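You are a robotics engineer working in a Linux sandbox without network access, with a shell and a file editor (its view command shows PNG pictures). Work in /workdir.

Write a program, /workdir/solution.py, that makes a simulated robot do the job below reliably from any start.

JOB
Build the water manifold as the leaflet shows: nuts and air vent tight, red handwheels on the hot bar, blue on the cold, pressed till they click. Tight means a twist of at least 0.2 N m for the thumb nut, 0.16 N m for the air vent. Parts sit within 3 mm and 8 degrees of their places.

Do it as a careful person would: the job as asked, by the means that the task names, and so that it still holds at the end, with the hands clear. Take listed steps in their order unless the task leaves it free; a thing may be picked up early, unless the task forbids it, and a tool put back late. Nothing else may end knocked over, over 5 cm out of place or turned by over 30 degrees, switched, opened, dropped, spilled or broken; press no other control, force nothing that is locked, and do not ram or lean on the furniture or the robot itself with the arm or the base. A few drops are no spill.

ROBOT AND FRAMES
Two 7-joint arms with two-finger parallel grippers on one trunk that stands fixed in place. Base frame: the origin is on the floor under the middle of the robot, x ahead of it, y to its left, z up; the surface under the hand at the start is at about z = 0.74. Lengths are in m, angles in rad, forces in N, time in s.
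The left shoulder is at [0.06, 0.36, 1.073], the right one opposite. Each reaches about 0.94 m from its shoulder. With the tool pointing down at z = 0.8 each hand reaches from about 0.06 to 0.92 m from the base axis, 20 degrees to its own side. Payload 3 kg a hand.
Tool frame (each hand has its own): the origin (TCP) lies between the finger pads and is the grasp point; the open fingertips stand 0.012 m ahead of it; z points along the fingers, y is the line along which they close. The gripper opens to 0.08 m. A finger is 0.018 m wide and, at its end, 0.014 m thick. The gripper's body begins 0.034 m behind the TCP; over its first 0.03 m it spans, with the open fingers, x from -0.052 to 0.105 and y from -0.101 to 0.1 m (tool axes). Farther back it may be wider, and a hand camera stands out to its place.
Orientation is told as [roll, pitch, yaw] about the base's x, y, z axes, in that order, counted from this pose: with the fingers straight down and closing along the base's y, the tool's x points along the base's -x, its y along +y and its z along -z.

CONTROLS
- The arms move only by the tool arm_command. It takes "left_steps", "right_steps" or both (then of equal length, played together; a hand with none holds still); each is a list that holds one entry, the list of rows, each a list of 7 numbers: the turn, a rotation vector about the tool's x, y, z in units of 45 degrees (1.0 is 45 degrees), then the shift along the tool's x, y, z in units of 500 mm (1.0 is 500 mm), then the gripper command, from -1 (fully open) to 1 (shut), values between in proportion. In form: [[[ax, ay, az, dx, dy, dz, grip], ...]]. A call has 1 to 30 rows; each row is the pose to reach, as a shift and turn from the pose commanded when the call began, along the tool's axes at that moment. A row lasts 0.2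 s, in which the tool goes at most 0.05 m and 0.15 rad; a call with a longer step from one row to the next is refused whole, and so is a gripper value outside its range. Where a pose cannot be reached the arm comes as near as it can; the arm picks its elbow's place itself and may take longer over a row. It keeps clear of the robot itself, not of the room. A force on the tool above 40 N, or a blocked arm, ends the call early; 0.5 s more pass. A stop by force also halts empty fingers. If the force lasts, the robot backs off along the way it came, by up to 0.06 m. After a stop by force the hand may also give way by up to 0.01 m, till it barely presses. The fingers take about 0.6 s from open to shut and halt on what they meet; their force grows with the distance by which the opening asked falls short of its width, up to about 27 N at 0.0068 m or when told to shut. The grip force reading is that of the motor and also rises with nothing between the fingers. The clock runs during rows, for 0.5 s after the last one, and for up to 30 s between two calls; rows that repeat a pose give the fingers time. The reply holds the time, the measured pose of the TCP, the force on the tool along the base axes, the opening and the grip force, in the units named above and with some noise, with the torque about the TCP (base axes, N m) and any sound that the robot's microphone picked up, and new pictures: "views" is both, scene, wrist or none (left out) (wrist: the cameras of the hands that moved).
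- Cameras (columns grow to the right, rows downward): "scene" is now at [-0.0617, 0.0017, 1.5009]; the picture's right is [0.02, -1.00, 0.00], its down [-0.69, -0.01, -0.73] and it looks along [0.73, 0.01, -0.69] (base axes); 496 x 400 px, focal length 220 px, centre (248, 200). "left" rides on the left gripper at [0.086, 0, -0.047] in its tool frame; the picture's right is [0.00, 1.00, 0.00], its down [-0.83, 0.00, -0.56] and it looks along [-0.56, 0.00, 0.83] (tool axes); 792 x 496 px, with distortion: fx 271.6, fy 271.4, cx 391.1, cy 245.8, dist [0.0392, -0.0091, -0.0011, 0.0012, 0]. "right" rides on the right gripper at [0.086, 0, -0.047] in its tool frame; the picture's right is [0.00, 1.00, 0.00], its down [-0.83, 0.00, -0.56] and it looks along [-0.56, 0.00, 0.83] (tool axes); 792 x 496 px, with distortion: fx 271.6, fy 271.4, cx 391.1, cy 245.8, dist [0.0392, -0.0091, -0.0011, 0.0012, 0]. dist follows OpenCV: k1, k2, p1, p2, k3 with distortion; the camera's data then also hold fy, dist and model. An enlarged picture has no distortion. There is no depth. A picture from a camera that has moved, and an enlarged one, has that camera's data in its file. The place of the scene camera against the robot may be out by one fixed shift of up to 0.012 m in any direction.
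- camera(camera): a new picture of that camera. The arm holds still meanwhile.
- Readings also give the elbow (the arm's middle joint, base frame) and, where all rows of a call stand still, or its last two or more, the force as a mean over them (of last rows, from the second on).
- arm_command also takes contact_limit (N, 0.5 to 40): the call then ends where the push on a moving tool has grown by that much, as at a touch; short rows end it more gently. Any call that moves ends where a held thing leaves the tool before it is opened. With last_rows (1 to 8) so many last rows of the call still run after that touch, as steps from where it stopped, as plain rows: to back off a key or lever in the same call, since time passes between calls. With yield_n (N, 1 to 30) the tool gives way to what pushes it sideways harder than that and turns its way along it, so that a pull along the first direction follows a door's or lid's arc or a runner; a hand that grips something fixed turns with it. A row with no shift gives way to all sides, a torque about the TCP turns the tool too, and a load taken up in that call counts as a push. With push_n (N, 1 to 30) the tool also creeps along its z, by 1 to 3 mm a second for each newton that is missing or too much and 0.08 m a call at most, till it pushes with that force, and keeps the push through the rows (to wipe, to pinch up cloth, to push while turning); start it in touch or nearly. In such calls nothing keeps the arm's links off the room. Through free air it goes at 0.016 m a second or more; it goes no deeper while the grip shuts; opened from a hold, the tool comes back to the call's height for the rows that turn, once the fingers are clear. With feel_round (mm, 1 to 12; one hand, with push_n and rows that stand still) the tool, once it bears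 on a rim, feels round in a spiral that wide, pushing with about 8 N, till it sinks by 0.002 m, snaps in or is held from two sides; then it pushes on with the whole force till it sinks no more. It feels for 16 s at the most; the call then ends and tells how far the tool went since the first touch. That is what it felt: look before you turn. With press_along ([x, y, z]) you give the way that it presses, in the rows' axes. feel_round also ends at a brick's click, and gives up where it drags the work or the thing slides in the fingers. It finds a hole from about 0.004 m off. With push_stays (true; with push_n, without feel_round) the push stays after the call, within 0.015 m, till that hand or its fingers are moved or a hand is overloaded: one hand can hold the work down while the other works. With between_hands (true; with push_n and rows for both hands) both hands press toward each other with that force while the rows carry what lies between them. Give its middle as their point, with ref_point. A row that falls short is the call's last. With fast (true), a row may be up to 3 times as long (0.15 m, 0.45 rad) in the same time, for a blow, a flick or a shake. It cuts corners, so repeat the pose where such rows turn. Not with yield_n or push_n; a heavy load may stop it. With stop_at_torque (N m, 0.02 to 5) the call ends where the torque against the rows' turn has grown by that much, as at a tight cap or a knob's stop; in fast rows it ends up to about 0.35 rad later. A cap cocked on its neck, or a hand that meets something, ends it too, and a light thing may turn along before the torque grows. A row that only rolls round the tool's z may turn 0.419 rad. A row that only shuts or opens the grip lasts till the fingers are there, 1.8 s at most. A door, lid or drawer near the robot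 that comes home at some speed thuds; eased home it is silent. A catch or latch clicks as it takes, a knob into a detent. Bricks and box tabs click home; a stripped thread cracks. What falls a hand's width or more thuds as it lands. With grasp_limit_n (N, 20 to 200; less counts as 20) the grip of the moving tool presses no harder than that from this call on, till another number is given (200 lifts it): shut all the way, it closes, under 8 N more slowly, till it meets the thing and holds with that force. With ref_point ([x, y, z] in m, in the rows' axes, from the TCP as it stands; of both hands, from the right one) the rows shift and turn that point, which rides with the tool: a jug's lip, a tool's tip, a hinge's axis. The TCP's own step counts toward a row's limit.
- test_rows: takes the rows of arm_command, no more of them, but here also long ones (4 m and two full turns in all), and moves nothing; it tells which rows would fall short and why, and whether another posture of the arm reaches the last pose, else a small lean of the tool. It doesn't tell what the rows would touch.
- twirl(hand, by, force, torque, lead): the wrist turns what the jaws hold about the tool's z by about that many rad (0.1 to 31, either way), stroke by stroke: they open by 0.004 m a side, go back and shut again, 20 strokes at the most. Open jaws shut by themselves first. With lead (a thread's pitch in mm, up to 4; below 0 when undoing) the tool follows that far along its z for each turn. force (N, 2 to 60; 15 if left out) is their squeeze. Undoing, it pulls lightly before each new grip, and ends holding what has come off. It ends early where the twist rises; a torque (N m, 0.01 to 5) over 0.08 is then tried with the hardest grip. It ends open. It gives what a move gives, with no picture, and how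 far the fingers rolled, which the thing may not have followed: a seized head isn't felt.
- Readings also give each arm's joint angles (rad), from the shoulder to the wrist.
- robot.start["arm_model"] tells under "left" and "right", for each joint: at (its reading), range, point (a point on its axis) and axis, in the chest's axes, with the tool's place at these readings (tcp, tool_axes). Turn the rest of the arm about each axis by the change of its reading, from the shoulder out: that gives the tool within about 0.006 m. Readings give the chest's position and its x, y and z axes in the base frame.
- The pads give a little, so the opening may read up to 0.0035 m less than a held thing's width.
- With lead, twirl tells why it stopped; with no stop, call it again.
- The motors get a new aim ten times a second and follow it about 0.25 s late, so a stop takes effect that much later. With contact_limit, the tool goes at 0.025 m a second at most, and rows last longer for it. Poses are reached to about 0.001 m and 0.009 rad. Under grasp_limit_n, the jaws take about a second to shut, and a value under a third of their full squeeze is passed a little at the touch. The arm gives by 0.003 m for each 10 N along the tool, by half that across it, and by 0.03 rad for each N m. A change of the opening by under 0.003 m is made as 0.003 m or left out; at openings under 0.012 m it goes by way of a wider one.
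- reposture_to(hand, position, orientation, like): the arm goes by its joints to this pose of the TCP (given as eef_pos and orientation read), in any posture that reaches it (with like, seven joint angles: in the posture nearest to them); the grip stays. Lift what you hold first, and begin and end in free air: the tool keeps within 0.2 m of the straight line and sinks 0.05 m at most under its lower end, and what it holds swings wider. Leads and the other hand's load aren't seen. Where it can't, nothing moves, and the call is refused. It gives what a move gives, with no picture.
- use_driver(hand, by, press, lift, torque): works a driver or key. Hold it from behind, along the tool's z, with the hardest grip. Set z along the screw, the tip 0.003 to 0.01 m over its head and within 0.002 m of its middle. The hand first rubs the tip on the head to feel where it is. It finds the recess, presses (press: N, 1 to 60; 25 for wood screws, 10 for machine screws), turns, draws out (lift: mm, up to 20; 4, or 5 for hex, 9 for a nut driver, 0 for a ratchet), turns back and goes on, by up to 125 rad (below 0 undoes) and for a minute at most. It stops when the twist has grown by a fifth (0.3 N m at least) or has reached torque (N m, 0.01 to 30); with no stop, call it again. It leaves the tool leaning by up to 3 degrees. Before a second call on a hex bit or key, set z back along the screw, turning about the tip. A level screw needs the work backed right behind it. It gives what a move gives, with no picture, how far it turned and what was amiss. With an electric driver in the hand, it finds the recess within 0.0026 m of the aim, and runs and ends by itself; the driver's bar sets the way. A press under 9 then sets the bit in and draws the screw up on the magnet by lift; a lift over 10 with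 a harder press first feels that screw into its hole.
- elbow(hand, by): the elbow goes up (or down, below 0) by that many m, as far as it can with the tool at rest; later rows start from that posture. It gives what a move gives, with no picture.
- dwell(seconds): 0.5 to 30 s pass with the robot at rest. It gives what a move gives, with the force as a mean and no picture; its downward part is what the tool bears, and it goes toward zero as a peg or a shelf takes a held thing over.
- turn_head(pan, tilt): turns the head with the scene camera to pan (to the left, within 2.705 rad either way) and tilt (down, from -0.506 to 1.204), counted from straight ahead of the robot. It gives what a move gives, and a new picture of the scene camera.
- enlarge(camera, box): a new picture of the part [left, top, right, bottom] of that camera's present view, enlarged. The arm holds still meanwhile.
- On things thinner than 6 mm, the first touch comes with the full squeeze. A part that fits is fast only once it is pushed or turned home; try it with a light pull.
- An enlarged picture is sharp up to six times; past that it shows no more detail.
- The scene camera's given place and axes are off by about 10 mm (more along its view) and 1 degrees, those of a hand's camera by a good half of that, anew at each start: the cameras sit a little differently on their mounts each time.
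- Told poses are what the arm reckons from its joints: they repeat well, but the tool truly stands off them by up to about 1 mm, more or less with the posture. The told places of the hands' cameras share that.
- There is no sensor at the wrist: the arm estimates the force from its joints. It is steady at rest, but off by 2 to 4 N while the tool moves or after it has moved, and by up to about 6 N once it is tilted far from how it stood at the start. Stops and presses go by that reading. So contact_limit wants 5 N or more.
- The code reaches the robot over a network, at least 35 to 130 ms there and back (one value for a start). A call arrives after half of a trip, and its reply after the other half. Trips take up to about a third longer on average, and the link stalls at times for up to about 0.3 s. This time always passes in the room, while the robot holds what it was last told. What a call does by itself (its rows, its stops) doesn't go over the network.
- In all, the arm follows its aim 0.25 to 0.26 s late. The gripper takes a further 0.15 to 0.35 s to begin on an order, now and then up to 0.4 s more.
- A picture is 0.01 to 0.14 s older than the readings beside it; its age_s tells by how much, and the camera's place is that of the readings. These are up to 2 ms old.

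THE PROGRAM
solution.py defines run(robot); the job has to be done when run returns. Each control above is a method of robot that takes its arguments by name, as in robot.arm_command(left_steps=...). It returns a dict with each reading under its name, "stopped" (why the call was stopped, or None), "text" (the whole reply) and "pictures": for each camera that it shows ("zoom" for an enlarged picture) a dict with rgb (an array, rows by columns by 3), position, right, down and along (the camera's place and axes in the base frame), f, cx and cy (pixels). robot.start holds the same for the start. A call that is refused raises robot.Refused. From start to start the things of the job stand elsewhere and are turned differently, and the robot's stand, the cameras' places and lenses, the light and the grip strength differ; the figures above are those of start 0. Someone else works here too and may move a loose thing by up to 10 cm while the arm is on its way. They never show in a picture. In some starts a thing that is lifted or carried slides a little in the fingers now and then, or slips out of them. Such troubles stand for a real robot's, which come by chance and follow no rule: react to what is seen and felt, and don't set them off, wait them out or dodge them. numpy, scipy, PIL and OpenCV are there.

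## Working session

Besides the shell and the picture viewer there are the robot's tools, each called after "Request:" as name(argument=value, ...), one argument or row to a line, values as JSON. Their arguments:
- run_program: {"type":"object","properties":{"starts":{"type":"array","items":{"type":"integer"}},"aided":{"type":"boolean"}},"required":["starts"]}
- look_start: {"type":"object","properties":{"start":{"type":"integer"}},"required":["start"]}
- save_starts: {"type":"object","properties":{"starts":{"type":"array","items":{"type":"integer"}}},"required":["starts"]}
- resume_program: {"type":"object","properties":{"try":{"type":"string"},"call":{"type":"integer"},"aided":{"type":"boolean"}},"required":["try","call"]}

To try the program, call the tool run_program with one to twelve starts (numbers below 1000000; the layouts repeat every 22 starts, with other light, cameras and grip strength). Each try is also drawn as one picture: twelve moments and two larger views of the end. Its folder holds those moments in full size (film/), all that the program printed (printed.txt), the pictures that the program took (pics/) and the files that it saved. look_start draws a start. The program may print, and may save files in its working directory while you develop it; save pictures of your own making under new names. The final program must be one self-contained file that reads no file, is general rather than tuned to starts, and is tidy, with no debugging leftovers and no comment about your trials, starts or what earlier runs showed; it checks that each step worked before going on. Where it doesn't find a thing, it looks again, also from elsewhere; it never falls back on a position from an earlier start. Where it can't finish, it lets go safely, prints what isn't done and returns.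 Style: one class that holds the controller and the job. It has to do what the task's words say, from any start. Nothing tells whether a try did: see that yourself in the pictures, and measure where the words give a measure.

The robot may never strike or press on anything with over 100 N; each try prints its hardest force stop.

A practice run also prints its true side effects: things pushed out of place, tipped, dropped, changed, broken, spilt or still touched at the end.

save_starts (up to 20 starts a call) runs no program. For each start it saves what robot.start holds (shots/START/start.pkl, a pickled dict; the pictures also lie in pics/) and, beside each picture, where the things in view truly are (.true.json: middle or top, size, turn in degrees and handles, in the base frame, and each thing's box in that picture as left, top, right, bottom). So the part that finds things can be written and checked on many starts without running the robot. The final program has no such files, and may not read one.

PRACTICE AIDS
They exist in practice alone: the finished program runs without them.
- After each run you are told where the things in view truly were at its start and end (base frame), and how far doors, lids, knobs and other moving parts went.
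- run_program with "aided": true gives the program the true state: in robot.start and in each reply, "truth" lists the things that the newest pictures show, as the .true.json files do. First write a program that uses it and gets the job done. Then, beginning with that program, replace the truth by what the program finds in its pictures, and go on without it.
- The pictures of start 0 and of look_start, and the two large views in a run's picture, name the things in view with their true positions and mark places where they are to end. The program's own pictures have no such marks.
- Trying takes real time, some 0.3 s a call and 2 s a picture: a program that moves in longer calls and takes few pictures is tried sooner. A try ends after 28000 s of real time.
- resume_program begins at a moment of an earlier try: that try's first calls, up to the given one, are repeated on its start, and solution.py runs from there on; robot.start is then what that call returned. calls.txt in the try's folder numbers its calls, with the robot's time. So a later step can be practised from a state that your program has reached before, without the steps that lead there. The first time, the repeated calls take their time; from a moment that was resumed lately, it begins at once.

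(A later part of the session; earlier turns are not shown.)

```bash
cd /workdir && cat src/m2.py src/m3.py src/m4.py
```

```text
    def close_up(self, hand, kind, pose, margin, facing, tilt, slant):
        """A near view of a thing, from slant off the vertical toward facing."""
        top = np.r_[middle_of(kind, pose)[:2], carry(pose, SHAPES[kind].corners)[:, 2].max()]
        spot = viewpoint(top, max(0.15, 0.7 * extent(kind)), facing, tilt, slant)
        self.take_turn(hand)
        self.opening[hand] = FULL_OPENING
        self.travel(hand, within_reach(hand, at_height(spot, max(spot[2, 3], TRAVEL))))
        return self.look(hand, surroundings(kind, pose, margin))

    def inspect(self, hand, kind, pose, tool):
        """Measures where a thing is, with the hand turned as in the given tool pose."""
        lean, facing = attitude(hand, tool)
        tilt = lean @ turn(facing * Z) @ -Y
        view = self.close_up(hand, kind, pose, 6 * MM, facing, tilt, 0.05 if kind in ROUND else 0.45)
        return self.confirm(view, kind, pose)

    @staticmethod
    def confirm(view, kind, pose, blockers=()):
        seen, support = settle(view, kind, pose, blockers=blockers)
        if support < 0.45:
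            raise RuntimeError(f"the {kind} is not where it was")
        return at_height(seen, pose[2, 3])

    def assembly(self):
        return [thing("board", self.board), *(thing(job.kind, self.board @ job.seat) for job in self.done)]

    def find_board(self):
        for x, y in ((0.72, self.board[1, 3]), (0.68, -0.03), (0.68, 0.15)):
            view = self.overview(x, y)
            trials = [settle(view, "board", pose, blockers=screens(thing(job.kind, pose @ job.seat) for job in self.done))
                      for pose in [self.board, *candidates(view, "board", [])]]
            pose, support = max(trials, key=lambda trial: trial[1])
            if support > 0.5:
                self.board = at_height(pose, TABLE)
                return
        raise RuntimeError("the mounting board is not to be seen")

    def survey(self, view):
        """Finds anew the things that stand on the table."""
        fallen = [each for each in self.loose if each.fallen]
        known = self.assembly() + fallen
        wanted = {kind: count - sum(each.kind == kind for each in known) for kind, count in STOCK.items()}
        self.loose = fallen + spot_things(view, wanted, known, [each for each in self.loose if not each.fallen])

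    def missing(self, kind):
        return sum(each.kind == kind for each in self.assembly() + self.loose) < STOCK[kind]

    def hunt(self, view, job):
        """Looks for a part that has got away, in whatever way it has come to rest."""
        kind, known, trials = job.kind, self.assembly() + self.loose, []
        seat = raised(self.board @ job.seat, ENTRY[kind][1] * MM / 2)
        for guesses in strays(view, kind, known, seat)[:3]:
            place = middle_of(kind, guesses[0])
            hand = "left" if place[1] > self.board[1, 3] else "right"
            views = [self.close_up(hand, kind, guesses[0], 0.035, bearing(hand, place) + SIDE[hand] * facing, tilt, slant)
                     for facing, tilt, slant in ((0, 0.3, 0.0), (2.8, 0.0, 0.5))]
            pose, support = recognise(views, kind, guesses[:4], screens(known))
            trials.append((pose, support - 0.2 * sum(gap(pose, blank) < 0.01 for blank in self.blanks)))
            if trials[-1][1] > 0.75:
                break
        pose, support = max(trials, key=lambda trial: trial[1], default=(None, 0))
        if support > 0.5:
            self.loose.append(thing(kind, pose, fallen=True))

    def locate(self, job):
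        """Looks over the table till all parts of a task's kind are accounted for."""
        places = [each.pose[:3, 3] for each in self.loose if each.kind == job.kind]
        lost = self.missing(job.kind) and self.last_place is not None
        y = self.last_place[1] if lost else np.mean(places, axis=0)[1] if places else 0
        for index, lookout in enumerate(sorted(LOOKOUTS, key=lambda lookout: abs(lookout[1] - y))):
            view = self.overview(*lookout)
            if self.missing(job.kind) and (lost or index > 1):
                self.hunt(view, job)
            self.survey(view)
            if not self.missing(job.kind):
                return

    # ------------------------------------------------------------ planning

    def heights(self, without=None, coming=()):
        return relief([each for each in (*self.assembly(), *self.loose, *coming) if each is not without])

    def plan(self, job, coming=()):
        """The next leg of a part's way to this task's seat, given the things that will be there by then."""
        parts = [each for each in self.loose if each.kind == job.kind]
        if not parts:
            raise RuntimeError(f"no {job.kind} is to be seen")
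        parts.sort(key=lambda part: min(gap(part.pose, frame(shoulder(hand))) for hand in SIDE))
        for group in ([part for part in parts if part.fallen], [part for part in parts if not part.fallen]):
            for stops, part in itertools.product(range(4 if job.kind in ROUND else 2), group):
                now, later = self.heights(part), self.heights(part, coming)
                leg = first_leg(part, self.board @ job.seat, now, later, stops) if stops < 3 else scoop(part, now)
                if leg:
                    leg.last = not stops
                    return leg
        raise RuntimeError(f"no hand can bring the {job.name} to its place")

    # ------------------------------------------------------------ handling

    def pick(self, leg):
        """Measures where a part is, comes down on it and takes it in the planned grip."""
        hand, part = leg.hand, leg.part
        self.loose = [each for each in self.loose if each is not part]
        self.last_place = part.pose[:3, 3]
        seen = self.inspect(hand, part.kind, part.pose, leg.start)
        tool = seen @ inverse(part.pose) @ leg.start
        self.opening[hand] = leg.grip.opening
        self.travel(hand, raised(tool, 0.035))
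        self.confirm(self.look(hand, surroundings(part.kind, seen, 6 * MM)), part.kind, seen, screens(self.assembly()))
        self.move(hand, tool, step=0.005, contact_limit=10)
        if np.linalg.norm((self.tool(hand) - tool)[:3, 3]) > 3 * MM:
            self.blanks.append(seen)
            raise RuntimeError(f"the fingers met something on the way down to the {part.kind}")
        self.set_jaws(hand, 0.0)
        if not self.holds(leg):
            self.blanks.append(seen)
            raise RuntimeError(f"the {part.kind} is not between the fingers")
        leg.hold = inverse(self.tool(hand)) @ tool @ inverse(leg.grip.pose)
        leg.hold[1, 3] -= (leg.hold @ leg.grip.pose)[1, 3]
        self.held = leg
        self.check_hold()

    def holds(self, leg):
        return leg.grip.widths[0] < self.width(leg.hand) < leg.grip.widths[1]

    def check_hold(self):
        """Looks where the part now sits between the fingers; tells whether it is seen there."""
        hand, kind, hold = self.held.hand, self.held.part.kind, self.held.hold
        view = self.look(hand, surroundings(kind, self.tool(hand) @ hold, 8 * MM))
        slack = np.array([1.5 * MM, 0.3 * MM, MM, 0, 0.02, 0])
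        trials = [fit([view], SHAPES[kind], view.hand @ hold, wider * slack, pivot=view.hand) for wider in (1, 3)]
        pose, support = trials[int(trials[1][1] > trials[0][1] + 0.1)]
        seen = inverse(view.hand) @ pose
        # Along the line of sight the camera judges poorly, so a small shift is taken for a slide downward.
        down, ray = -view.hand[2, :3], unit(hold[:3, 3] - self.mount[hand][:3, 3])
        slide, depth = np.linalg.lstsq(np.c_[down, ray], (seen - hold)[:3, 3], rcond=None)[0]
        swing = Rotation.from_matrix((seen @ inverse(hold))[:3, :3]).magnitude() * extent(kind) / 2
        if support > 0.45 and (abs(depth) > 3.5 * MM or swing > 2 * MM):
            self.held.hold = seen
        elif support > 0.45 and abs(slide) > 1.5 * MM:
            self.held.hold = frame(slide * down) @ hold
        return support > 0.45

    def aim(self):
        """The tool pose that puts the held part at its goal."""
        return self.held.end @ inverse(self.held.grip.pose) @ inverse(self.held.hold)

    def haul(self, height):
        """Carries the held part to this height over its goal."""
        hand, load = self.held.hand, carry(self.held.hold, part_points(self.held.part.kind))
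        self.go(hand, raised(self.tool(hand), 0.018), step=0.006, rest=0)
        target = raised(self.aim(), height)
        self.go(hand, *carry_path(hand, self.tool(hand), target, load, self.heights(), self.board), target)

    def lower(self, hand, target, limit=10):
        """Comes down till something bears the load; gives the height left over the target."""
        self.move(hand, raised(target, -0.004), step=0.002, rest=0, contact_limit=limit)
        return self.tool(hand)[2, 3] - target[2, 3]

    def ease_off(self, hand):
        """Takes the load off a hand that is pressing down."""
        self.move(hand, raised(self.tool(hand), max(self.state[f"{hand}_force"][2], 0) * 0.5 * MM), step=0.004)

    def release(self):
        leg, self.held = self.held, None
        self.set_jaws(leg.hand, leg.grip.opening)
        self.rise(leg.hand)

    def set_down(self):
        """Puts the held part on the table at its goal."""
        leg = self.held
        self.haul(0.014)
        self.check_hold()
        self.lower(leg.hand, at_height(self.aim(), min(self.aim()[2, 3], leg.end[2, 3])), 6)
        self.last_place = leg.goal[:3, 3]
        if not leg.part.fallen:
            self.loose.append(thing(leg.part.kind, leg.goal))
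        self.release()

    def fetch(self, job, coming=()):
        """Moves a part about until it can go straight to its seat; gives that last leg."""
        for _ in range(6):
            self.locate(job)
            leg = self.plan(job, coming)
            if leg.last:
                return leg
            self.pick(leg)
            self.set_down()
        raise RuntimeError(f"the {job.kind} could not be brought within reach")

    def draw_board_near(self):
        """Draws the board by its studs to where both hands reach all over it."""
        studs = {hand: carry(self.board, (x * MM, 0, 0.075)) for hand, x in STUDS.items()}
        hooks = {}
        for hand, stud in studs.items():
            axes = tool_axes(SIDE[hand] * np.pi / 2)
            leaning = [frame(stud, turn(-lean * Y) @ axes) for lean in (0, 0.1, 0.2, 0.3, 0.4)]
            hooks[hand] = next((pose for pose in leaning if spare_reach(hand, pose) > 0.005), leaning[-1])
            self.opening[hand] = 0.03
        self.move_both({hand: at_height(pose, TRAVEL) for hand, pose in hooks.items()})
        if self.move_both(hooks, step=0.005, contact_limit=10):
            drawn = {hand: frame((BOARD_X - 0.011, *pose[1:3, 3]), pose[:3, :3]) for hand, pose in hooks.items()}
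            self.move_both(drawn, step=0.006)
            self.move_both({hand: frame(0.008 * X) @ self.tool(hand) for hand in SIDE})
        self.move_both({hand: at_height(self.tool(hand), TRAVEL) for hand in SIDE})

    # ------------------------------------------------------------ fitting

    def find_seat(self, job, leg):
        """Measures what is to take the part, and sets the leg's end right by it."""
        host = self.board @ job.host_pose
        if job.host == "board":
            self.take_turn(leg.hand)
            self.opening[leg.hand] = FULL_OPENING
            self.travel(leg.hand, raised(leg.end, 0.06))
            view = self.look(leg.hand, surroundings("board", host, 6 * MM))
            seen = self.confirm(view, "board", host, screens(self.assembly()[1:]))
        else:
            seen = self.inspect(leg.hand, job.host, host, leg.end)
        leg.end, leg.goal = (seen @ inverse(host) @ pose for pose in (leg.end, leg.goal))

    def push(self, hand, home, force, until=lambda: False):
        """Pushes straight down in short steps, each of which takes out the arm's sideways give."""
        for _ in range(24):
            if until() or self.state[f"{hand}_force"][2] > force or self.tool(hand)[2, 3] < home[2, 3] - 3 * MM:
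                break
            self.move(hand, at_height(home, self.tool(hand)[2, 3] - 2.5 * MM), step=1.3 * MM, rest=0)
        return self.tool(hand)[2, 3] - home[2, 3]

    def jiggle(self, hand, sway):
        """Rubs the held part round on what it rests on, so that it can slip in."""
        here, narrow = self.tool(hand), self.held.part.kind not in ROUND
        ways = np.array([unit(here[:3, 0] * [1, 1, 0]), here[:3, 1] * (0.4 if narrow else 1)])
        shifts = [sway * min(k / 3, 1, (24 - k) / 3) * np.array([np.cos(0.6 * k), np.sin(0.6 * k)]) @ ways
                  for k in range(1, 25)]
        self.play({hand: [frame(shift - 3 * MM * Z) @ here for shift in shifts]})

    def enter(self, job):
        """Lowers the held part until it has entered what takes it; gives the height left."""
        hand, (meets, rests) = self.held.hand, np.multiply(ENTRY[job.kind], MM)
        for sway in (0, 1.5 * MM, 2.5 * MM):
            if not self.check_hold():
                raise RuntimeError(f"the {job.kind} is not seen between the fingers")
            home = self.aim()
            if sway:
                self.jiggle(hand, sway)
                home[:2, 3] = self.tool(hand)[:2, 3]
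            else:
                self.line_up(hand, raised(home, meets + 0.005))
            left = self.lower(hand, home)
            if not self.holds(self.held) or left < -3 * MM:
                raise RuntimeError(f"the {job.kind} has missed its seat")
            if left < rests:
                return left
        raise RuntimeError(f"the {job.kind} does not go in")

    def set_in(self, job):
        """Brings a part to its seat and enters it there."""
        leg = self.fetch(job)
        self.find_seat(job, leg)
        self.pick(leg)
        self.haul(ENTRY[job.kind][0] * MM + 0.008)
        self.clicked = False
        leg.left = self.enter(job)
        hand, leg.home, self.entered = leg.hand, self.aim(), leg
        if job.kind in THREADS:
            self.held = None
            return
        if job.kind == "insert":
            self.push(hand, leg.home, 13, lambda: self.tool(hand)[2, 3] - leg.home[2, 3] < 9 * MM)
        elif job.kind in ROUND:
            self.push(hand, leg.home, 20, lambda: self.clicked)
        self.ease_off(hand)
        self.release()

    def screw_tight(self, kind):
        leg, hand, (lead, torque) = self.entered, self.entered.hand, THREADS[kind]
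        if self.opening[hand]:
            self.take_turn(hand)
            self.opening[hand] = leg.grip.opening
            self.travel(hand, raised(leg.home, 0.035))
            self.lower(hand, raised(leg.home, leg.left + 0.004))
        for by in (31, 31, 31, 12, 12):
            reply = self.call("twirl", hand=hand, by=by, force=28, torque=torque, lead=lead)
            self.opening[hand] = self.width(hand)
            leg.left = max(leg.left - reply["fingers rolled"] / (2 * np.pi) * lead * MM, 0)
            if "rose to the torque" in reply["text"]:
                break
            self.move(hand, frame(leg.home[:3, 3] + leg.left * Z, self.tool(hand)[:3, :3]))
        else:
            self.unwind(hand)
            raise RuntimeError(f"the {kind} does not come tight")
        self.call("twirl", hand=hand, by=1.5, force=28, torque=torque, lead=lead)
        self.unwind(hand)

    def unwind(self, hand):
        """Opens the jaws, rolls the wrist back from the end of its range and goes up."""
        self.set_jaws(hand, self.entered.grip.opening)
        way = -SIDE[hand] * np.sign(self.state[f"{hand}_joint angles"][6] + np.pi / 4)
        here = self.tool(hand)
        self.play({hand: [frame(here[:3, 3], turn(way * 0.12 * k * Z) @ here[:3, :3]) for k in range(1, 8)]})
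        self.rise(hand)

    def press(self, kind, force):
        """Sets the fingertips on the entered part and presses with this force; gives its height over its seat."""
        hand, tips = self.entered.hand, self.entered.goal[:3, 3] + (FACES[kind] + 12) * MM * Z
        home = frame(tips, tool_axes(attitude(hand, self.entered.home)[1]))
        if spare_reach(hand, home) < 0:
            hand = max(SIDE, key=lambda hand: -gap(home, frame(shoulder(hand))))
            home = frame(tips, tool_axes(bearing(hand, tips) + 0.3 * SIDE[hand]))
        self.take_turn(hand)
        self.opening[hand] = 0.012
        self.travel(hand, raised(home, 0.02))
        self.line_up(hand, raised(home, 0.02))
        self.lower(hand, home, 6)
        left = self.push(hand, home, force, lambda: self.clicked)
        self.rise(hand)
        return left

    def fasten(self, job):
        """Screws or presses the entered part home, and feels that it is there."""
        if job.kind in THREADS:
            self.screw_tight(job.kind)
            self.entered.left = self.press(job.kind, 0)
            if abs(self.entered.left) > 2.5 * MM:
                raise RuntimeError(f"the {job.kind} is not down on its seat")
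        elif job.kind in FACES:
            for force in (30, 34):
                if self.clicked or abs(self.press(job.kind, force)) < (2 if job.kind == "insert" else 0.8) * MM:
                    return
            if not self.clicked:
                self.entered, self.last_place = None, self.entered.goal[:3, 3]
                raise RuntimeError(f"the {job.kind} does not go home")

    def install(self, job):
        if job is TASKS[0]:  # its nipple may be in the way of the hand that takes the cold bar
            self.fetch(TASKS[1], [thing(job.kind, self.board @ job.seat)])
        if not self.entered:
            self.set_in(job)
        self.fasten(job)
        self.done.append(job)
        self.entered, self.last_place, self.blanks = None, None, []

    # ------------------------------------------------------------ the whole job

    def let_go(self):
        """Gets both hands up and empty."""
        if leg := self.held:
            self.set_jaws(leg.hand, 0.0)
            if self.width(leg.hand) < 3 * MM:
                self.held, self.last_place = None, self.tool(leg.hand)[:3, 3]
            elif not self.holds(leg) and gap(self.tool(leg.hand), leg.start) < 0.01:
                self.lower(leg.hand, at_height(self.tool(leg.hand), leg.start[2, 3]), 6)
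                self.release()
            else:
                self.put_aside()
        for hand in SIDE:
            if self.tool(hand)[2, 3] < TRAVEL - 0.005:
                self.set_jaws(hand, np.clip(self.width(hand) + 0.006, 0.012, FULL_OPENING))
                self.rise(hand)

    def put_aside(self):
        """Sets the held part down on a free spot, or else where it was taken from."""
        leg = self.held
        if not self.holds(leg):  # it hangs by its upper end
            leg.hold = frame(0.018 * Z) @ leg.hold
        legs = (each for lying in (False, True) for each in routes_to_table([leg], self.heights(), lying))
        self.held = next(legs, amended(leg, end=leg.start, goal=leg.part.pose))
        self.set_down()

    def attempt(self, step, *arguments):
        """Carries out a step; where something goes wrong, takes stock and begins the step anew."""
        for tries in range(ATTEMPTS):
            try:
                if tries:
                    self.let_go()
                    self.loose = [each for each in self.loose if not each.fallen]
                    self.find_board()
                return step(*arguments)
            except RuntimeError as trouble:
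                print(f"Trouble: {trouble}.")
        raise RuntimeError("it keeps going wrong")

    def set_up(self):
        if max(carry(self.board, np.outer(list(STUDS.values()), X) * MM)[:, 0]) > BOARD_X + 0.015:
            self.draw_board_near()
        self.find_board()
        if abs(self.board[0, 3] - BOARD_X) > 0.02:
            raise RuntimeError("the mounting board is not within easy reach")
        for lookout in LOOKOUTS[:2]:
            self.survey(self.overview(*lookout))

    def withdraw(self):
        for _ in range(ATTEMPTS):
            try:
                self.let_go()
                for hand in SIDE:
                    self.park(hand)
                return
            except RuntimeError as trouble:
                print(f"Trouble: {trouble}.")

    def build(self):
        try:
            for hand in SIDE:
                self.calibrate(hand)
            self.attempt(self.set_up)
            for job in TASKS:
                self.attempt(self.install, job)
            print("The manifold is built.")
        except RuntimeError as trouble:
            print(f"Stopped, since {trouble}. Not done: {', '.join(job.name for job in TASKS[len(self.done):])}.")
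        self.withdraw()


def run(robot):
    ManifoldBuilder(robot).build()
```

```bash
cd /workdir && cat src/debug.py dev/d_inject.py dev/d_all.py mk.py dev/full.py dev/lg.sh dev/ed.py; ls runs | tail -20
```

```text
import pickle, base64, traceback, time
np.set_printoptions(precision=4, suppress=True, linewidth=200)
LOG = open('log.txt', 'w'); CALLS = [0]; PICS = [0]; QUIET = [0]
M = ManifoldBuilder
def log(*a):
    print(f'[{CALLS[0]}]', *a, file=LOG, flush=True)
_call = M.call
def call(self, control, **k):
    r = _call(self, control, **k); CALLS[0] += 1
    h = k.get('hand') or ('left' if 'left_steps' in k else 'right')
    if control not in ('camera', 'enlarge'):
        o = {a: b for a, b in k.items() if not a.endswith('_steps')}
        extra = [l for l in r['text'].splitlines() if not l.startswith(('left_', 'right_', 'time_s', 'chest', 'head', 'left joints', 'right joints'))]
        log(control, h, o, 'pos', self.tool(h)[:3, 3], 'w', r[h + '_width'], 'g', r[h + '_grip_force'], 'F', r[h + '_force'], 'T', r[h + '_ft_torque'], '|', ' '.join(extra))
    return r
M.call = call
def snap(self, name):
    d = {k: v for k, v in vars(self).items() if k not in ('robot', 'state', 'pictures') and not callable(v)}
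    pickle.dump(dict(d, calls=CALLS[0], pictures={h: dict(f=p['f'], cx=p['cx'], cy=p['cy']) for h, p in self.pictures.items()}), open(f'state_{CALLS[0]:04d}_{name}.pkl', 'wb'))
def begin(robot):
    b = M(robot)
    if STATE:
        b.__dict__.update(pickle.loads(base64.b64decode(STATE))); CALLS[0] = b.calls
        b.done = [j for j in TASKS if j.name in [d.name for d in b.done]]
        for p in b.pictures.values(): p['rgb'] = np.zeros((496, 792, 3), np.uint8)
    return b
def keep(view, name):
    d = {k: v for k, v in vars(view).items() if k not in ('tint', 'blockers', 'rgb')}
    d['png'] = cv2.imencode('.png', view.rgb)[1]
    pickle.dump(d, open(f'view_{name}.pkl', 'wb'))
def overlay(view, body, p, blockers=()):
    im = view.rgb.copy()
    for q in project(view, outline(view, body, p, blockers)[0][::4]): cv2.circle(im, tuple((q * 8).astype(int)), 6, (0, 255, 0), -1, cv2.LINE_AA, 3)
    PICS[0] += 1; cv2.imwrite(f'fit_{CALLS[0]:04d}_{PICS[0]}.jpg', im[..., ::-1])
def quiet(f, *a, **k):
    QUIET[0] += 1
    try: return f(*a, **k)
    finally: QUIET[0] -= 1
_fit = fit
def fit(views, body, pose, slack, blockers=(), pivot=None):
    p, s = _fit(views, body, pose, slack, blockers, pivot)
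    if not QUIET[0]:
        overlay(views[0], body, p, blockers)
        log('  fit', [k for k, v in SHAPES.items() if v is body][0], p[:3, 3], 'd', ((p - pose)[:3, 3] * 1e3).round(2), 'turn', Rotation.from_matrix((p @ inverse(pose))[:3, :3]).as_rotvec().round(3), 'sup', round(float(s), 2))
    return p, s
_spot = spot_things
def spot_things(view, *a):
    f = quiet(_spot, view, *a); keep(view, f'{CALLS[0]:04d}')
    log('  spotted', [(t.kind, *t.pose[:2, 3].round(3).tolist()) for t in f]); return f
_strays = strays
def strays(view, kind, *a):
    g = quiet(_strays, view, kind, *a); keep(view, f'stray{CALLS[0]:04d}')
    log('  strays', kind, [(middle_of(kind, ps[0]).round(3).tolist(), ps[0][:3, 2].round(1).tolist(), len(ps)) for ps in g[:4]]); return g
_recognise = recognise
def recognise(views, kind, guesses, blockers):
    p, s = quiet(_recognise, views, kind, guesses, blockers)
    for i, v in enumerate(views): overlay(v, SHAPES[kind], p, blockers); keep(v, f'close{CALLS[0]:04d}_{i}')
    pickle.dump((kind, guesses), open(f'guess{CALLS[0]:04d}.pkl', 'wb'))
    log('  recognised', kind, middle_of(kind, p), p[:3, 2].round(2), 'foot', round(1e3 * (footing(kind, p)[2] - TABLE), 1), 'sup', round(float(s), 2)); return p, s
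def traced(name, tell):
    f = getattr(M, name)
    def g(self, *a, **k):
        r = f(self, *a, **k); log('>', name, *tell(self, r, *a)); return r
    setattr(M, name, g)
def pitch_of(h, p): return round(float(attitude(h, p)[0] @ turn(attitude(h, p)[1] * Z) @ -Y), 2), round(float(roll(h, p)), 2)
traced('plan', lambda b, l, job, *a: (job.name, l.hand, 'grip', ([g is l.grip for g in sum(GRIPS[job.kind], [])] + [True]).index(True), l.part.pose[:3, 3], pitch_of(l.hand, l.start), pitch_of(l.hand, l.end), 'cost', round(l.cost, 1), 'LAST' if l.last else l.goal[:3, 3]))
traced('lower', lambda b, r, *a: (round(r * 1e3, 1),))
traced('enter', lambda b, r, job: (job.name, round(r * 1e3, 1)))
traced('press', lambda b, r, kind, force: (kind, round(r * 1e3, 1), b.clicked))
traced('jiggle', lambda b, r, *a: ())
_install = M.install
def install(self, job):
    log('=====', job.name)
    if not self.entered: snap(self, job.name.replace(' ', '_'))
    try: return _install(self, job)
    except RuntimeError as e:
        log('TROUBLE', e); snap(self, 'trouble'); raise
M.install = install
RNG = [None]; DROPS = {}
_haul = M.haul
def haul(self, height):
    leg, rng = self.held, RNG[0]; kind = leg.part.kind; hand = leg.hand
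    limit = {'insert': 3, 'nut': 1, 'vent': 1, 'red wheel': 1, 'blue wheel': 1, 'clamp': 1}.get(kind, 0)
    if leg.part.fallen or DROPS.get(kind, 0) >= limit or rng.random() < 0.35:
        return _haul(self, height)
    DROPS[kind] = DROPS.get(kind, 0) + 1
    self.go(hand, raised(self.tool(hand), 0.018), step=0.006, rest=0)
    here = self.tool(hand); target = raised(self.aim(), height)
    poses = carry_path(hand, here, target, carry(leg.hold, part_points(kind)), self.heights(), self.board)
    safe = [i for i, p in enumerate(poses) if abs(p[1, 3] - self.board[1, 3] + 0.016) > 0.2 and p[0, 3] > 0.62]
    k = int(rng.choice(safe)) if safe else 0
    mode = rng.random()
    if mode < 0.15 and leg.last:
        self.go(hand, *poses, target); self.line_up(hand, raised(target, -0.006)); self.set_jaws(hand, leg.grip.opening); log('DROP into seat', kind)
    elif mode < 0.6 and kind != 'insert' and kind != 'clamp':
        p = poses[k]; self.go(hand, *poses[:k + 1]); f = attitude(hand, p)[1]
        self.go(hand, at_height(p, 0.88), frame((min(p[0, 3], 0.8), p[1, 3], 0.86), tool_axes(f, 1.1))); self.set_jaws(hand, 0.06); log('DROP tilted', kind)
        self.go(hand, at_height(p, 0.9))
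    else:
        if k > 3: self.go(hand, *poses[:k - 3], rest=0)
        here = self.tool(hand); rest = poses[max(k - 3, 0):k + 3]
        self.call('arm_command', **{hand + '_steps': [[row(here, q, 0.05) for p0, p in zip([here] + rest, rest) for q in path(hand, p0, p, row_count(hand, p0, p, 0.04))]]}); log('DROP', kind, k, len(poses))
        self.opening[hand] = 0.05; self.rise(hand)
    raise RuntimeError('injected drop')
M.haul = haul
_hunt = M.hunt
def hunt(self, view, job):
    word = {'nut': 'nut', 'vent': 'vent', 'insert': 'insert', 'clamp': 'clamp'}.get(job.kind, job.kind.split()[0])
    log('TRUTH', [(t['centre'], t['yaw'], t['tilt']) for t in self.state.get('truth', []) if word in t['name']])
    return _hunt(self, view, job)
M.hunt = hunt
def run(robot):
    b = begin(robot); RNG[0] = np.random.default_rng(int(robot.start['left_eef_pos'][0] * 1e5))
    try:
        if STATE:
            for job in TASKS[len(b.done):]: b.attempt(b.install, job)
            b.withdraw()
        else:
            b.build()
    except Exception:
        snap(b, 'crash'); print(traceback.format_exc()[-700:])
def run(robot):
    b = begin(robot)
    try:
        if STATE:
            for job in TASKS[len(b.done):]: b.attempt(b.install, job)
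            b.withdraw()
        else:
            b.build()
    except Exception:
        snap(b, 'crash'); print(traceback.format_exc()[-700:])
"""python3 mk.py final | python3 mk.py dev DRIVER.py [STATE.pkl]"""
import sys, glob, base64
text = ''.join(open(f).read() for f in ['src/core.py', 'src/arm.py', 'src/find.py', 'src/plan.py', *sorted(glob.glob('src/m[0-9].py'))])
if sys.argv[1] != 'final':
    state = base64.b64encode(open(sys.argv[3], 'rb').read()) if len(sys.argv) > 3 else None
    text += f'\nSTATE = {state!r}\n' + open('src/debug.py').read() + open(sys.argv[2]).read()
compile(text, 'solution.py', 'exec')
open('solution.py', 'w').write(text)
import sys,pickle,time,glob,json; sys.path.insert(0,'/workdir/dev')
exec(''.join(open(f).read() for f in ['/workdir/src/core.py','/workdir/src/arm.py','/workdir/src/find.py','/workdir/src/plan.py',*sorted(glob.glob('/workdir/src/m[0-9].py'))]))
np.set_printoptions(precision=4, suppress=True, linewidth=200)
def log(*a): pass
def load(f):
    b=ManifoldBuilder.__new__(ManifoldBuilder); b.__dict__.update(pickle.load(open(f,'rb'))); return b
#!/bin/bash
# lg.sh RUN FROM TO
awk -v a=${2:-0} -v b=${3:-99999} '{n=substr($1,2,length($1)-2)+0; if(n>=a&&n<=b) print}' runs/${1%/}/log.txt | sed -e 's/arm_command/ac/' -e 's/ {}//' -e 's/ T \[[^]]*\]//' -e 's/ | *$//' | cut -c1-${W:-250}
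def sub(f,a,b):
    s=open(f).read(); assert s.count(a)==1,(f,s.count(a),a); open(f,'w').write(s.replace(a,b))
def between(f,a,b,new):
    s=open(f).read(); assert s.count(a)==1,(f,s.count(a),a); i=s.index(a); j=s.index(b,i+len(a)) if b else len(s); open(f,'w').write(s[:i]+new+s[j:])
021_start3
021_start4
021_start5
021_start6
021_start7
021_start8
021_start9
022_start13
022_start14
022_start3
022_start5
022_start8
023_start3
023_start4
023_start5
023_start8
024_start1
024_start10
024_start15
024_start6
```

```bash
cd /workdir && grep -nE "TROUBLE|DROP|TRUTH|strays|recognised|> plan|=====" runs/024_start1/log.txt | cut -d: -f2- | cut -c1-220 | awk 'NR>20' | head -90
```

```text
[218] DROP into seat nut
[218] TROUBLE injected drop
[224] ===== left nut
[226] TRUTH []
[226]   strays nut [([0.703, 0.16, 0.818], [0.0, 0.0, 1.0], 1), ([0.555, 0.06, 0.754], [1.0, 0.2, 0.0], 1), ([0.768, 0.333, 0.805], [0.0, 0.0, 1.0], 4), ([0.832, 0.327, 0.782], [0.0, 0.0, 1.0], 5)]
[232]   recognised nut [0.7038 0.1598 0.8203] [0. 0. 1.] foot 73.3 sup 0.97
[232] > plan left nut left grip 0 [0.7038 0.1598 0.8133] (0.0, 0.31) (0.0, 0.31) cost 0.0 LAST
[259] ===== right nut
[262] > plan right nut right grip 0 [ 0.6656 -0.3451  0.7399] (0.0, -0.24) (0.0, 0.17) cost 0.7 LAST
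[288] ===== air vent
[290] > plan air vent right grip 0 [ 0.6353 -0.4048  0.7399] (0.0, 0.18) (0.0, 0.35) cost 0.2 LAST
[302] DROP vent 11 20
[303] TROUBLE injected drop
[306] ===== air vent
[308] TRUTH []
[308]   strays vent [([0.711, -0.27, 0.764], [0.0, 0.0, 1.0], 7), ([0.752, -0.098, 0.812], [0.0, -1.0, 0.0], 1), ([0.696, -0.226, 0.799], [0.0, 0.0, 1.0], 3), ([0.656, -0.099, 0.812], [-0.0, -1.0, 0.0], 1)]
[313]   recognised vent [ 0.7107 -0.2702  0.764 ] [0. 0. 1.] foot 0.0 sup 0.82
[313] > plan air vent right grip 0 [ 0.7107 -0.2702  0.74  ] (0.0, 0.17) (0.0, 0.35) cost 0.2 LAST
[338] ===== left hot insert
[341] > plan left hot insert left grip 0 [0.7955 0.4003 0.7423] (0.0, 0.28) (0.0, 0.35) cost 0.1 LAST
[353] DROP insert 8 19
[354] TROUBLE injected drop
[358] ===== left hot insert
[361] TRUTH [([0.839, 0.49, 0.763], -116.0, 0), ([0.817, 0.445, 0.763], -116.0, 0), ([0.81, 0.301, 0.761], -128.0, 0), ([0.884, 0.468, 0.763], -116.0, 0), ([0.862, 0.423, 0.763], -116.0, 0), ([0.84, 0.378, 0.763], -116.0
[361]   strays insert [([0.81, 0.302, 0.761], [0.0, 0.0, 1.0], 6), ([0.73, 0.021, 0.809], [-0.0, -1.0, 0.0], 1), ([0.731, 0.076, 0.809], [0.2, -1.0, 0.0], 1), ([0.814, 0.358, 0.819], [0.0, 0.0, 1.0], 1)]
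[366]   recognised insert [0.8101 0.3016 0.7609] [0. 0. 1.] foot 0.0 sup 0.82
[366] > plan left hot insert left grip 0 [0.8101 0.3016 0.74  ] (0.0, 0.27) (0.0, 0.35) cost 0.1 LAST
[399] ===== middle hot insert
[401] > plan middle hot insert left grip 0 [0.8176 0.446  0.7422] (0.0, 0.22) (0.0, 0.43) cost 0.2 LAST
[412] DROP insert 1 22
[413] TROUBLE injected drop
[417] ===== middle hot insert
[420] TRUTH [([0.839, 0.49, 0.763], -116.0, 0), ([0.816, 0.445, 0.763], -112.0, 0), ([0.755, 0.115, 0.817], -138.0, 0), ([0.884, 0.468, 0.763], -116.0, 0), ([0.862, 0.423, 0.763], -116.0, 0), ([0.84, 0.378, 0.763], -116.
[420]   strays insert [([0.813, 0.443, 0.774], [0.0, 0.0, 1.0], 6), ([0.756, 0.059, 0.823], [0.0, 0.0, 1.0], 1), ([0.853, 0.42, 0.796], [0.0, 0.0, 1.0], 1), ([0.833, 0.378, 0.796], [0.0, 0.0, 1.0], 2)]
[425]   recognised insert [0.8161 0.445  0.761 ] [0.   0.01 1.  ] foot 0.0 sup 0.81
[425] > plan middle hot insert left grip 52 [0.8161 0.4448 0.7401] (0.0, 0.41) (0.0, 0.3) cost 0.1 [0.696 0.504 0.74 ]
[440] TRUTH [([0.839, 0.49, 0.763], -116.0, 0), ([0.696, 0.504, 0.761], -113.0, 0), ([0.755, 0.115, 0.817], -138.0, 0), ([0.884, 0.468, 0.763], -116.0, 0), ([0.862, 0.423, 0.763], -116.0, 0), ([0.84, 0.378, 0.763], -116.
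[440]   strays insert [([0.838, 0.491, 0.774], [0.0, 0.0, 1.0], 4), ([0.696, 0.503, 0.761], [0.0, 0.0, 1.0], 5), ([0.876, 0.472, 0.796], [0.0, 0.0, 1.0], 2), ([0.836, 0.396, 0.819], [0.0, 0.0, 1.0], 1)]
[445]   recognised insert [0.8389 0.4906 0.7609] [0. 0. 1.] foot 0.0 sup 0.89
[445] > plan middle hot insert left grip 52 [0.8389 0.4906 0.74  ] (0.0, 0.36) (0.0, 0.3) cost 0.1 [0.696 0.504 0.74 ]
[460] TRUTH [([0.696, 0.504, 0.761], -116.0, 0), ([0.658, 0.511, 0.751], -102.0, 90), ([0.755, 0.115, 0.817], -138.0, 0), ([0.884, 0.468, 0.763], -116.0, 0), ([0.862, 0.423, 0.763], -116.0, 0), ([0.84, 0.378, 0.763], -11
[460]   strays insert [([0.695, 0.504, 0.761], [0.0, 0.0, 1.0], 6), ([0.665, 0.511, 0.761], [0.0, 0.0, 1.0], 9), ([0.878, 0.471, 0.796], [0.0, 0.0, 1.0], 2), ([0.853, 0.438, 0.819], [0.0, 0.0, 1.0], 1)]
[465]   recognised insert [0.6957 0.5042 0.7609] [0. 0. 1.] foot 0.0 sup 0.91
[465] > plan middle hot insert left grip 0 [0.6957 0.5042 0.74  ] (0.0, 0.02) (0.0, 0.43) cost 0.4 LAST
[504] ===== right hot insert
[506] > plan right hot insert left grip 0 [0.6655 0.5112 0.74  ] (0.0, 0.28) (0.0, 0.23) cost 0.1 LAST
[510] TROUBLE the insert is not where it was
[513] ===== right hot insert
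[516] TRUTH [([0.755, 0.056, 0.817], -130.0, 2), ([0.658, 0.511, 0.751], -102.0, 90), ([0.755, 0.115, 0.817], -138.0, 0), ([0.884, 0.468, 0.763], -116.0, 0), ([0.862, 0.423, 0.763], -116.0, 0), ([0.84, 0.378, 0.763], -11
[516]   strays insert [([0.659, 0.511, 0.751], [-1.0, 0.2, 0.0], 8), ([0.878, 0.47, 0.796], [0.0, 0.0, 1.0], 2), ([0.836, 0.397, 0.819], [0.0, 0.0, 1.0], 1), ([0.857, 0.431, 0.796], [0.0, 0.0, 1.0], 2)]
[521]   recognised insert [0.6588 0.5112 0.7513] [-0.98  0.2   0.  ] foot 0.0 sup 0.67
[527]   recognised insert [0.8763 0.4694 0.7874] [0. 0. 1.] foot 26.5 sup 0.18
[533]   recognised insert [0.8339 0.3947 0.811 ] [-0.27 -0.03  0.96] foot 49.6 sup 0.09
[533] > plan right hot insert left grip 22 [0.6789 0.5073 0.7513] (-0.31, 2.69) (-0.31, 2.92) cost 26.8 [0.7169 0.504  0.7513]
[549] TRUTH [([0.755, 0.056, 0.817], -130.0, 2), ([0.696, 0.504, 0.751], -90.0, 90), ([0.755, 0.115, 0.817], -138.0, 0), ([0.884, 0.468, 0.763], -116.0, 0), ([0.862, 0.423, 0.763], -116.0, 0), ([0.84, 0.378, 0.763], -116
[549]   strays insert [([0.7, 0.504, 0.764], [-1.0, 0.0, 0.0], 8), ([0.714, 0.5, 0.761], [0.0, 0.0, 1.0], 1), ([0.878, 0.471, 0.796], [0.0, 0.0, 1.0], 2), ([0.853, 0.437, 0.819], [0.0, 0.0, 1.0], 1)]
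[554]   recognised insert [0.6962 0.5043 0.7518] [-0.99 -0.01 -0.11] foot 0.0 sup 0.61
[560]   recognised insert [0.7144 0.5006 0.7614] [-0.27  0.02  0.96] foot 0.0 sup 0.12
[566]   recognised insert [0.8762 0.47   0.7874] [0. 0. 1.] foot 26.5 sup 0.22
[566] > plan right hot insert left grip 27 [0.7168 0.5045 0.754 ] (-0.05, -0.2) (-0.16, -0.22) cost 25.1 [0.7169 0.504  0.7513]
[582] TRUTH [([0.755, 0.056, 0.817], -130.0, 2), ([0.695, 0.499, 0.751], -91.0, 90), ([0.755, 0.115, 0.817], -138.0, 0), ([0.884, 0.468, 0.763], -116.0, 0), ([0.862, 0.423, 0.763], -116.0, 0), ([0.84, 0.378, 0.763], -116
[582]   strays insert [([0.701, 0.5, 0.761], [0.0, 0.0, 1.0], 8), ([0.878, 0.472, 0.796], [0.0, 0.0, 1.0], 2), ([0.836, 0.398, 0.819], [0.0, 0.0, 1.0], 2), ([0.854, 0.435, 0.819], [0.0, 0.0, 1.0], 1)]
[587]   recognised insert [0.6993 0.4989 0.7609] [0. 0. 1.] foot 0.0 sup 0.28
[593]   recognised insert [0.876  0.4696 0.7889] [0. 0. 1.] foot 28.0 sup 0.21
[599]   recognised insert [0.84   0.3873 0.792 ] [0. 0. 1.] foot 31.1 sup 0.15
[599] > plan right hot insert left grip 0 [0.7013 0.4999 0.74  ] (0.0, 0.31) (0.0, 0.23) cost 0.1 LAST
[604] TROUBLE the insert is not where it was
[607] ===== right hot insert
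[610] TRUTH [([0.755, 0.056, 0.817], -130.0, 2), ([0.695, 0.499, 0.751], -91.0, 90), ([0.755, 0.115, 0.817], -138.0, 0), ([0.884, 0.468, 0.763], -116.0, 0), ([0.862, 0.423, 0.763], -116.0, 0), ([0.84, 0.378, 0.763], -116
[610]   strays insert [([0.695, 0.499, 0.751], [-1.0, 0.1, 0.0], 7), ([0.878, 0.471, 0.796], [0.0, 0.0, 1.0], 2), ([0.854, 0.436, 0.819], [0.0, 0.0, 1.0], 1), ([0.836, 0.397, 0.819], [0.0, 0.0, 1.0], 2)]
[615]   recognised insert [0.6948 0.4989 0.7513] [-1.  0.  0.] foot 0.0 sup 0.69
[621]   recognised insert [0.8763 0.4694 0.7871] [0. 0. 1.] foot 26.2 sup 0.2
[627]   recognised insert [0.8584 0.434  0.8189] [ 0.  0. -1.] foot 58.0 sup 0.08
[627] > plan right hot insert left grip 51 [0.7157 0.4988 0.7513] (0.77, -0.23) (-0.65, 0.3) cost 16.9 [0.696 0.504 0.74 ]
[643] TRUTH [([0.755, 0.056, 0.817], -130.0, 2), ([0.692, 0.502, 0.761], -94.0, 0), ([0.755, 0.115, 0.817], -138.0, 0), ([0.884, 0.468, 0.763], -116.0, 0), ([0.862, 0.423, 0.763], -116.0, 0), ([0.84, 0.378, 0.763], -116.
[643]   strays insert [([0.692, 0.502, 0.761], [0.0, 0.0, 1.0], 7), ([0.878, 0.471, 0.796], [0.0, 0.0, 1.0], 2), ([0.853, 0.438, 0.819], [0.0, 0.0, 1.0], 1), ([0.838, 0.39, 0.796], [0.0, 0.0, 1.0], 2)]
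[648]   recognised insert [0.6925 0.5023 0.7609] [0. 0. 1.] foot 0.0 sup 0.82
[648] > plan right hot insert left grip 0 [0.6925 0.5023 0.74  ] (0.0, 0.2) (0.0, 0.23) cost 0.2 LAST
[683] ===== left cold insert
[685] > plan left cold insert left grip 0 [0.8397 0.3787 0.7423] (0.0, 0.31) (0.0, 0.41) cost 0.1 LAST
[696] DROP insert 0 24
[697] TROUBLE injected drop
[701] ===== left cold insert
[704] TRUTH [([0.755, 0.056, 0.817], -130.0, 1), ([0.756, -0.004, 0.817], -132.0, 0), ([0.755, 0.115, 0.817], -138.0, 0), ([0.884, 0.468, 0.763], -116.0, 0), ([0.862, 0.423, 0.763], -116.0, 0), ([0.839, 0.379, 0.763], -1
[704]   strays insert [([0.836, 0.379, 0.774], [0.0, 0.0, 1.0], 5), ([0.85, 0.419, 0.796], [0.0, 0.0, 1.0], 2), ([0.663, 0.203, 0.809], [-0.1, 1.0, 0.0], 1), ([0.864, 0.454, 0.819], [0.0, 0.0, 1.0], 1)]
[709]   recognised insert [0.8386 0.3786 0.7609] [0. 0. 1.] foot 0.0 sup 0.89
[709] > plan left cold insert left grip 52 [0.8386 0.3786 0.74  ] (0.0, 0.24) (0.0, 0.24) cost 0.1 [0.712 0.376 0.74 ]
[724] TRUTH [([0.755, 0.056, 0.817], -130.0, 1), ([0.756, -0.004, 0.817], -132.0, 0), ([0.755, 0.115, 0.817], -138.0, 0), ([0.884, 0.468, 0.763], -116.0, 0), ([0.862, 0.423, 0.763], -116.0, 0), ([0.712, 0.376, 0.761], -1
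[724]   strays insert [([0.88, 0.466, 0.774], [0.0, 0.0, 1.0], 6), ([0.712, 0.376, 0.761], [0.0, 0.0, 1.0], 5), ([0.847, 0.416, 0.819], [0.0, 0.0, 1.0], 1), ([0.663, 0.203, 0.809], [-0.0, 1.0, 0.0], 1)]
[729]   recognised insert [0.8841 0.4685 0.7609] [0. 0. 1.] foot 0.0 sup 0.91
```

```bash
cd /workdir && grep -E "TROUBLE|DROP|recognised|> plan|=====|> enter|> jiggle" runs/024_start1/log.txt | cut -c1-200 | awk '{n=substr($1,2,length($1)-2)+0; if(n>=729) print}' | head -90
```

```text
[729]   recognised insert [0.8841 0.4685 0.7609] [0. 0. 1.] foot 0.0 sup 0.91
[729] > plan left cold insert left grip 52 [0.8841 0.4685 0.74  ] (-0.22, 3.27) (-0.22, 0.3) cost 4.1 [0.696 0.504 0.74 ]
[750]   recognised insert [0.712  0.3758 0.7609] [0. 0. 1.] foot 0.0 sup 0.92
[750] > plan left cold insert left grip 0 [0.712  0.3758 0.74  ] (0.0, 0.18) (0.0, 0.4) cost 0.2 LAST
[767] > enter left cold insert 8.5
[785] ===== middle cold insert
[787] > plan middle cold insert left grip 0 [0.6969 0.5046 0.7399] (0.0, 0.3) (0.0, 0.23) cost 0.1 LAST
[804] > enter middle cold insert 8.3
[823] ===== right cold insert
[825] > plan right cold insert left grip 1 [0.862  0.4238 0.7423] (0.15, 0.25) (0.15, 0.3) cost 0.3 LAST
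[839] > enter right cold insert 9.1
[862] ===== left red handwheel
[865] > plan left red handwheel right grip 2 [ 0.6988 -0.2365  0.7399] (0.3, 0.19) (0.3, 0.33) cost 0.8 LAST
[877] DROP red wheel 8 25
[878] TROUBLE injected drop
[881] ===== left red handwheel
[888]   recognised red wheel [ 0.7745 -0.1482  0.7491] [-0.04  0.01 -1.  ] foot 0.0 sup 0.9
[888] > plan left red handwheel right grip 55 [ 0.7748 -0.1483  0.7576] (-0.3, 1.59) (-0.3, 0.34) cost 13.0 [ 0.696 -0.312  0.74 ]
[890] TROUBLE the red wheel is not where it was
[892] ===== left red handwheel
[899]   recognised red wheel [ 0.7747 -0.1484  0.7491] [ 0.04 -0.    1.  ] foot 0.0 sup 0.87
[899] > plan left red handwheel right grip 48 [ 0.7744 -0.1483  0.7406] (0.79, 4.9) (0.78, -0.25) cost 22.6 [ 0.68  -0.184  0.74 ]
[921]   recognised red wheel [ 0.6819 -0.1829  0.7485] [ 0. -0. -1.] foot 0.0 sup 0.91
[921] > plan left red handwheel right grip 37 [ 0.6819 -0.1829  0.757 ] (0.79, -0.29) (-0.47, 0.2) cost 34.7 [ 0.7045 -0.232   0.7564]
[942]   recognised red wheel [ 0.8391 -0.2542  0.7726] [ 0.  0. -1.] foot 24.1 sup 0.3
[948]   recognised red wheel [ 0.7033 -0.2213  0.7565] [-1.   -0.03  0.01] foot 0.0 sup 0.93
[948] > plan left red handwheel right grip 19 [ 0.7118 -0.221   0.7564] (0.62, 0.19) (0.63, 0.2) cost 21.6 [ 0.7045 -0.232   0.7564]
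[968]   recognised red wheel [ 0.6963 -0.2388  0.7565] [-1.   -0.    0.01] foot 0.0 sup 0.92
[968] > plan left red handwheel right grip 17 [ 0.7048 -0.2388  0.7564] (0.77, 0.17) (-0.47, 0.41) cost 16.1 [ 0.712 -0.264  0.74 ]
[988]   recognised red wheel [ 0.7084 -0.2636  0.7491] [ 0.02 -0.04  1.  ] foot 0.0 sup 0.95
[988] > plan left red handwheel right grip 2 [ 0.7083 -0.2634  0.7406] (0.27, 0.44) (0.3, 0.33) cost 1.4 LAST
[1006] > enter left red handwheel 0.4
[1012] ===== middle red handwheel
[1014] > plan middle red handwheel right grip 1 [ 0.8428 -0.2531  0.7398] (0.15, 0.4) (0.15, 0.0) cost 0.7 LAST
[1028] > enter middle red handwheel 0.7
[1037] ===== right red handwheel
[1039] > plan right red handwheel right grip 1 [ 0.8686 -0.4026  0.7399] (0.15, 0.21) (0.15, -0.06) cost 0.7 LAST
[1054] > enter right red handwheel 0.9
[1060] ===== left blue handwheel
[1062] > plan left blue handwheel right grip 0 [ 0.7495 -0.3687  0.7398] (0.0, 0.25) (0.0, 0.4) cost 0.2 LAST
[1076] > enter left blue handwheel 0.9
[1082] ===== middle blue handwheel
[1084] > plan middle blue handwheel right grip 0 [ 0.7671 -0.2584  0.7399] (0.0, 0.4) (0.0, 0.07) cost 0.3 LAST
[1099] > enter middle blue handwheel 0.4
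[1104] ===== right blue handwheel
[1106] > plan right blue handwheel right grip 1 [ 0.851  -0.3252  0.7398] (0.15, 0.31) (0.15, 0.0) cost 0.6 LAST
[1119] DROP tilted blue wheel
[1120] TROUBLE injected drop
[1123] ===== right blue handwheel
[1130]   recognised blue wheel [ 0.7697 -0.2059  0.749 ] [ 0.03 -0.01  1.  ] foot 0.0 sup 0.97
[1130] > plan right blue handwheel right grip 0 [ 0.7695 -0.2058  0.7405] (-0.03, 0.59) (0.0, 0.0) cost 0.7 LAST
[1148] > jiggle
[1151] > jiggle
[1152] TROUBLE the blue wheel does not go in
[1161] ===== right blue handwheel
[1168]   recognised blue wheel [ 0.6955 -0.2008  0.7505] [0. 0. 1.] foot 2.0 sup 0.97
[1168] > plan right blue handwheel right grip 0 [ 0.6955 -0.2008  0.742 ] (0.0, 1.33) (0.0, -0.0) cost 1.3 LAST
[1186] > jiggle
[1189] > jiggle
[1190] TROUBLE the blue wheel does not go in
[1199] ===== right blue handwheel
[1206]   recognised blue wheel [ 0.6955 -0.2003  0.7485] [0. 0. 1.] foot 0.0 sup 0.95
[1206] > plan right blue handwheel right grip 0 [ 0.6955 -0.2003  0.74  ] (0.0, 1.29) (0.0, 0.0) cost 1.3 LAST
[1225] > jiggle
[1228] > jiggle
[1229] TROUBLE the blue wheel does not go in
[1238] ===== right blue handwheel
[1245]   recognised blue wheel [ 0.696  -0.2003  0.749 ] [0.03 0.01 1.  ] foot 0.0 sup 0.95
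[1245] > plan right blue handwheel right grip 0 [ 0.6958 -0.2004  0.7405] (-0.0, 1.24) (0.0, 0.0) cost 1.9 LAST
[1261] > jiggle
[1264] > jiggle
[1265] TROUBLE the blue wheel does not go in
[1274] ===== right blue handwheel
[1281]   recognised blue wheel [ 0.6943 -0.2029  0.7485] [ 0. -0. -1.] foot 0.0 sup 0.97
[1281] > plan right blue handwheel right grip 37 [ 0.6943 -0.2029  0.757 ] (0.79, 3.98) (-0.47, 0.2) cost 37.0 [ 0.7045 -0.232   0.7564]
[1302]   recognised blue wheel [ 0.7041 -0.2304  0.7564] [-1.   -0.05 -0.  ] foot 0.0 sup 0.84
[1302] > plan right blue handwheel right grip 17 [ 0.7126 -0.23    0.7564] (0.79, 0.15) (-0.47, 0.19) cost 14.9 [ 0.712 -0.232  0.74 ]
[1323]   recognised blue wheel [ 0.7107 -0.2313  0.7492] [ 0.04 -0.01  1.  ] foot 0.0 sup 0.94
[1323] > plan right blue handwheel right grip 0 [ 0.7103 -0.2312  0.7407] (-0.04, 0.32) (0.0, -0.0) cost 0.5 LAST
[1340] > enter right blue handwheel 0.5
```

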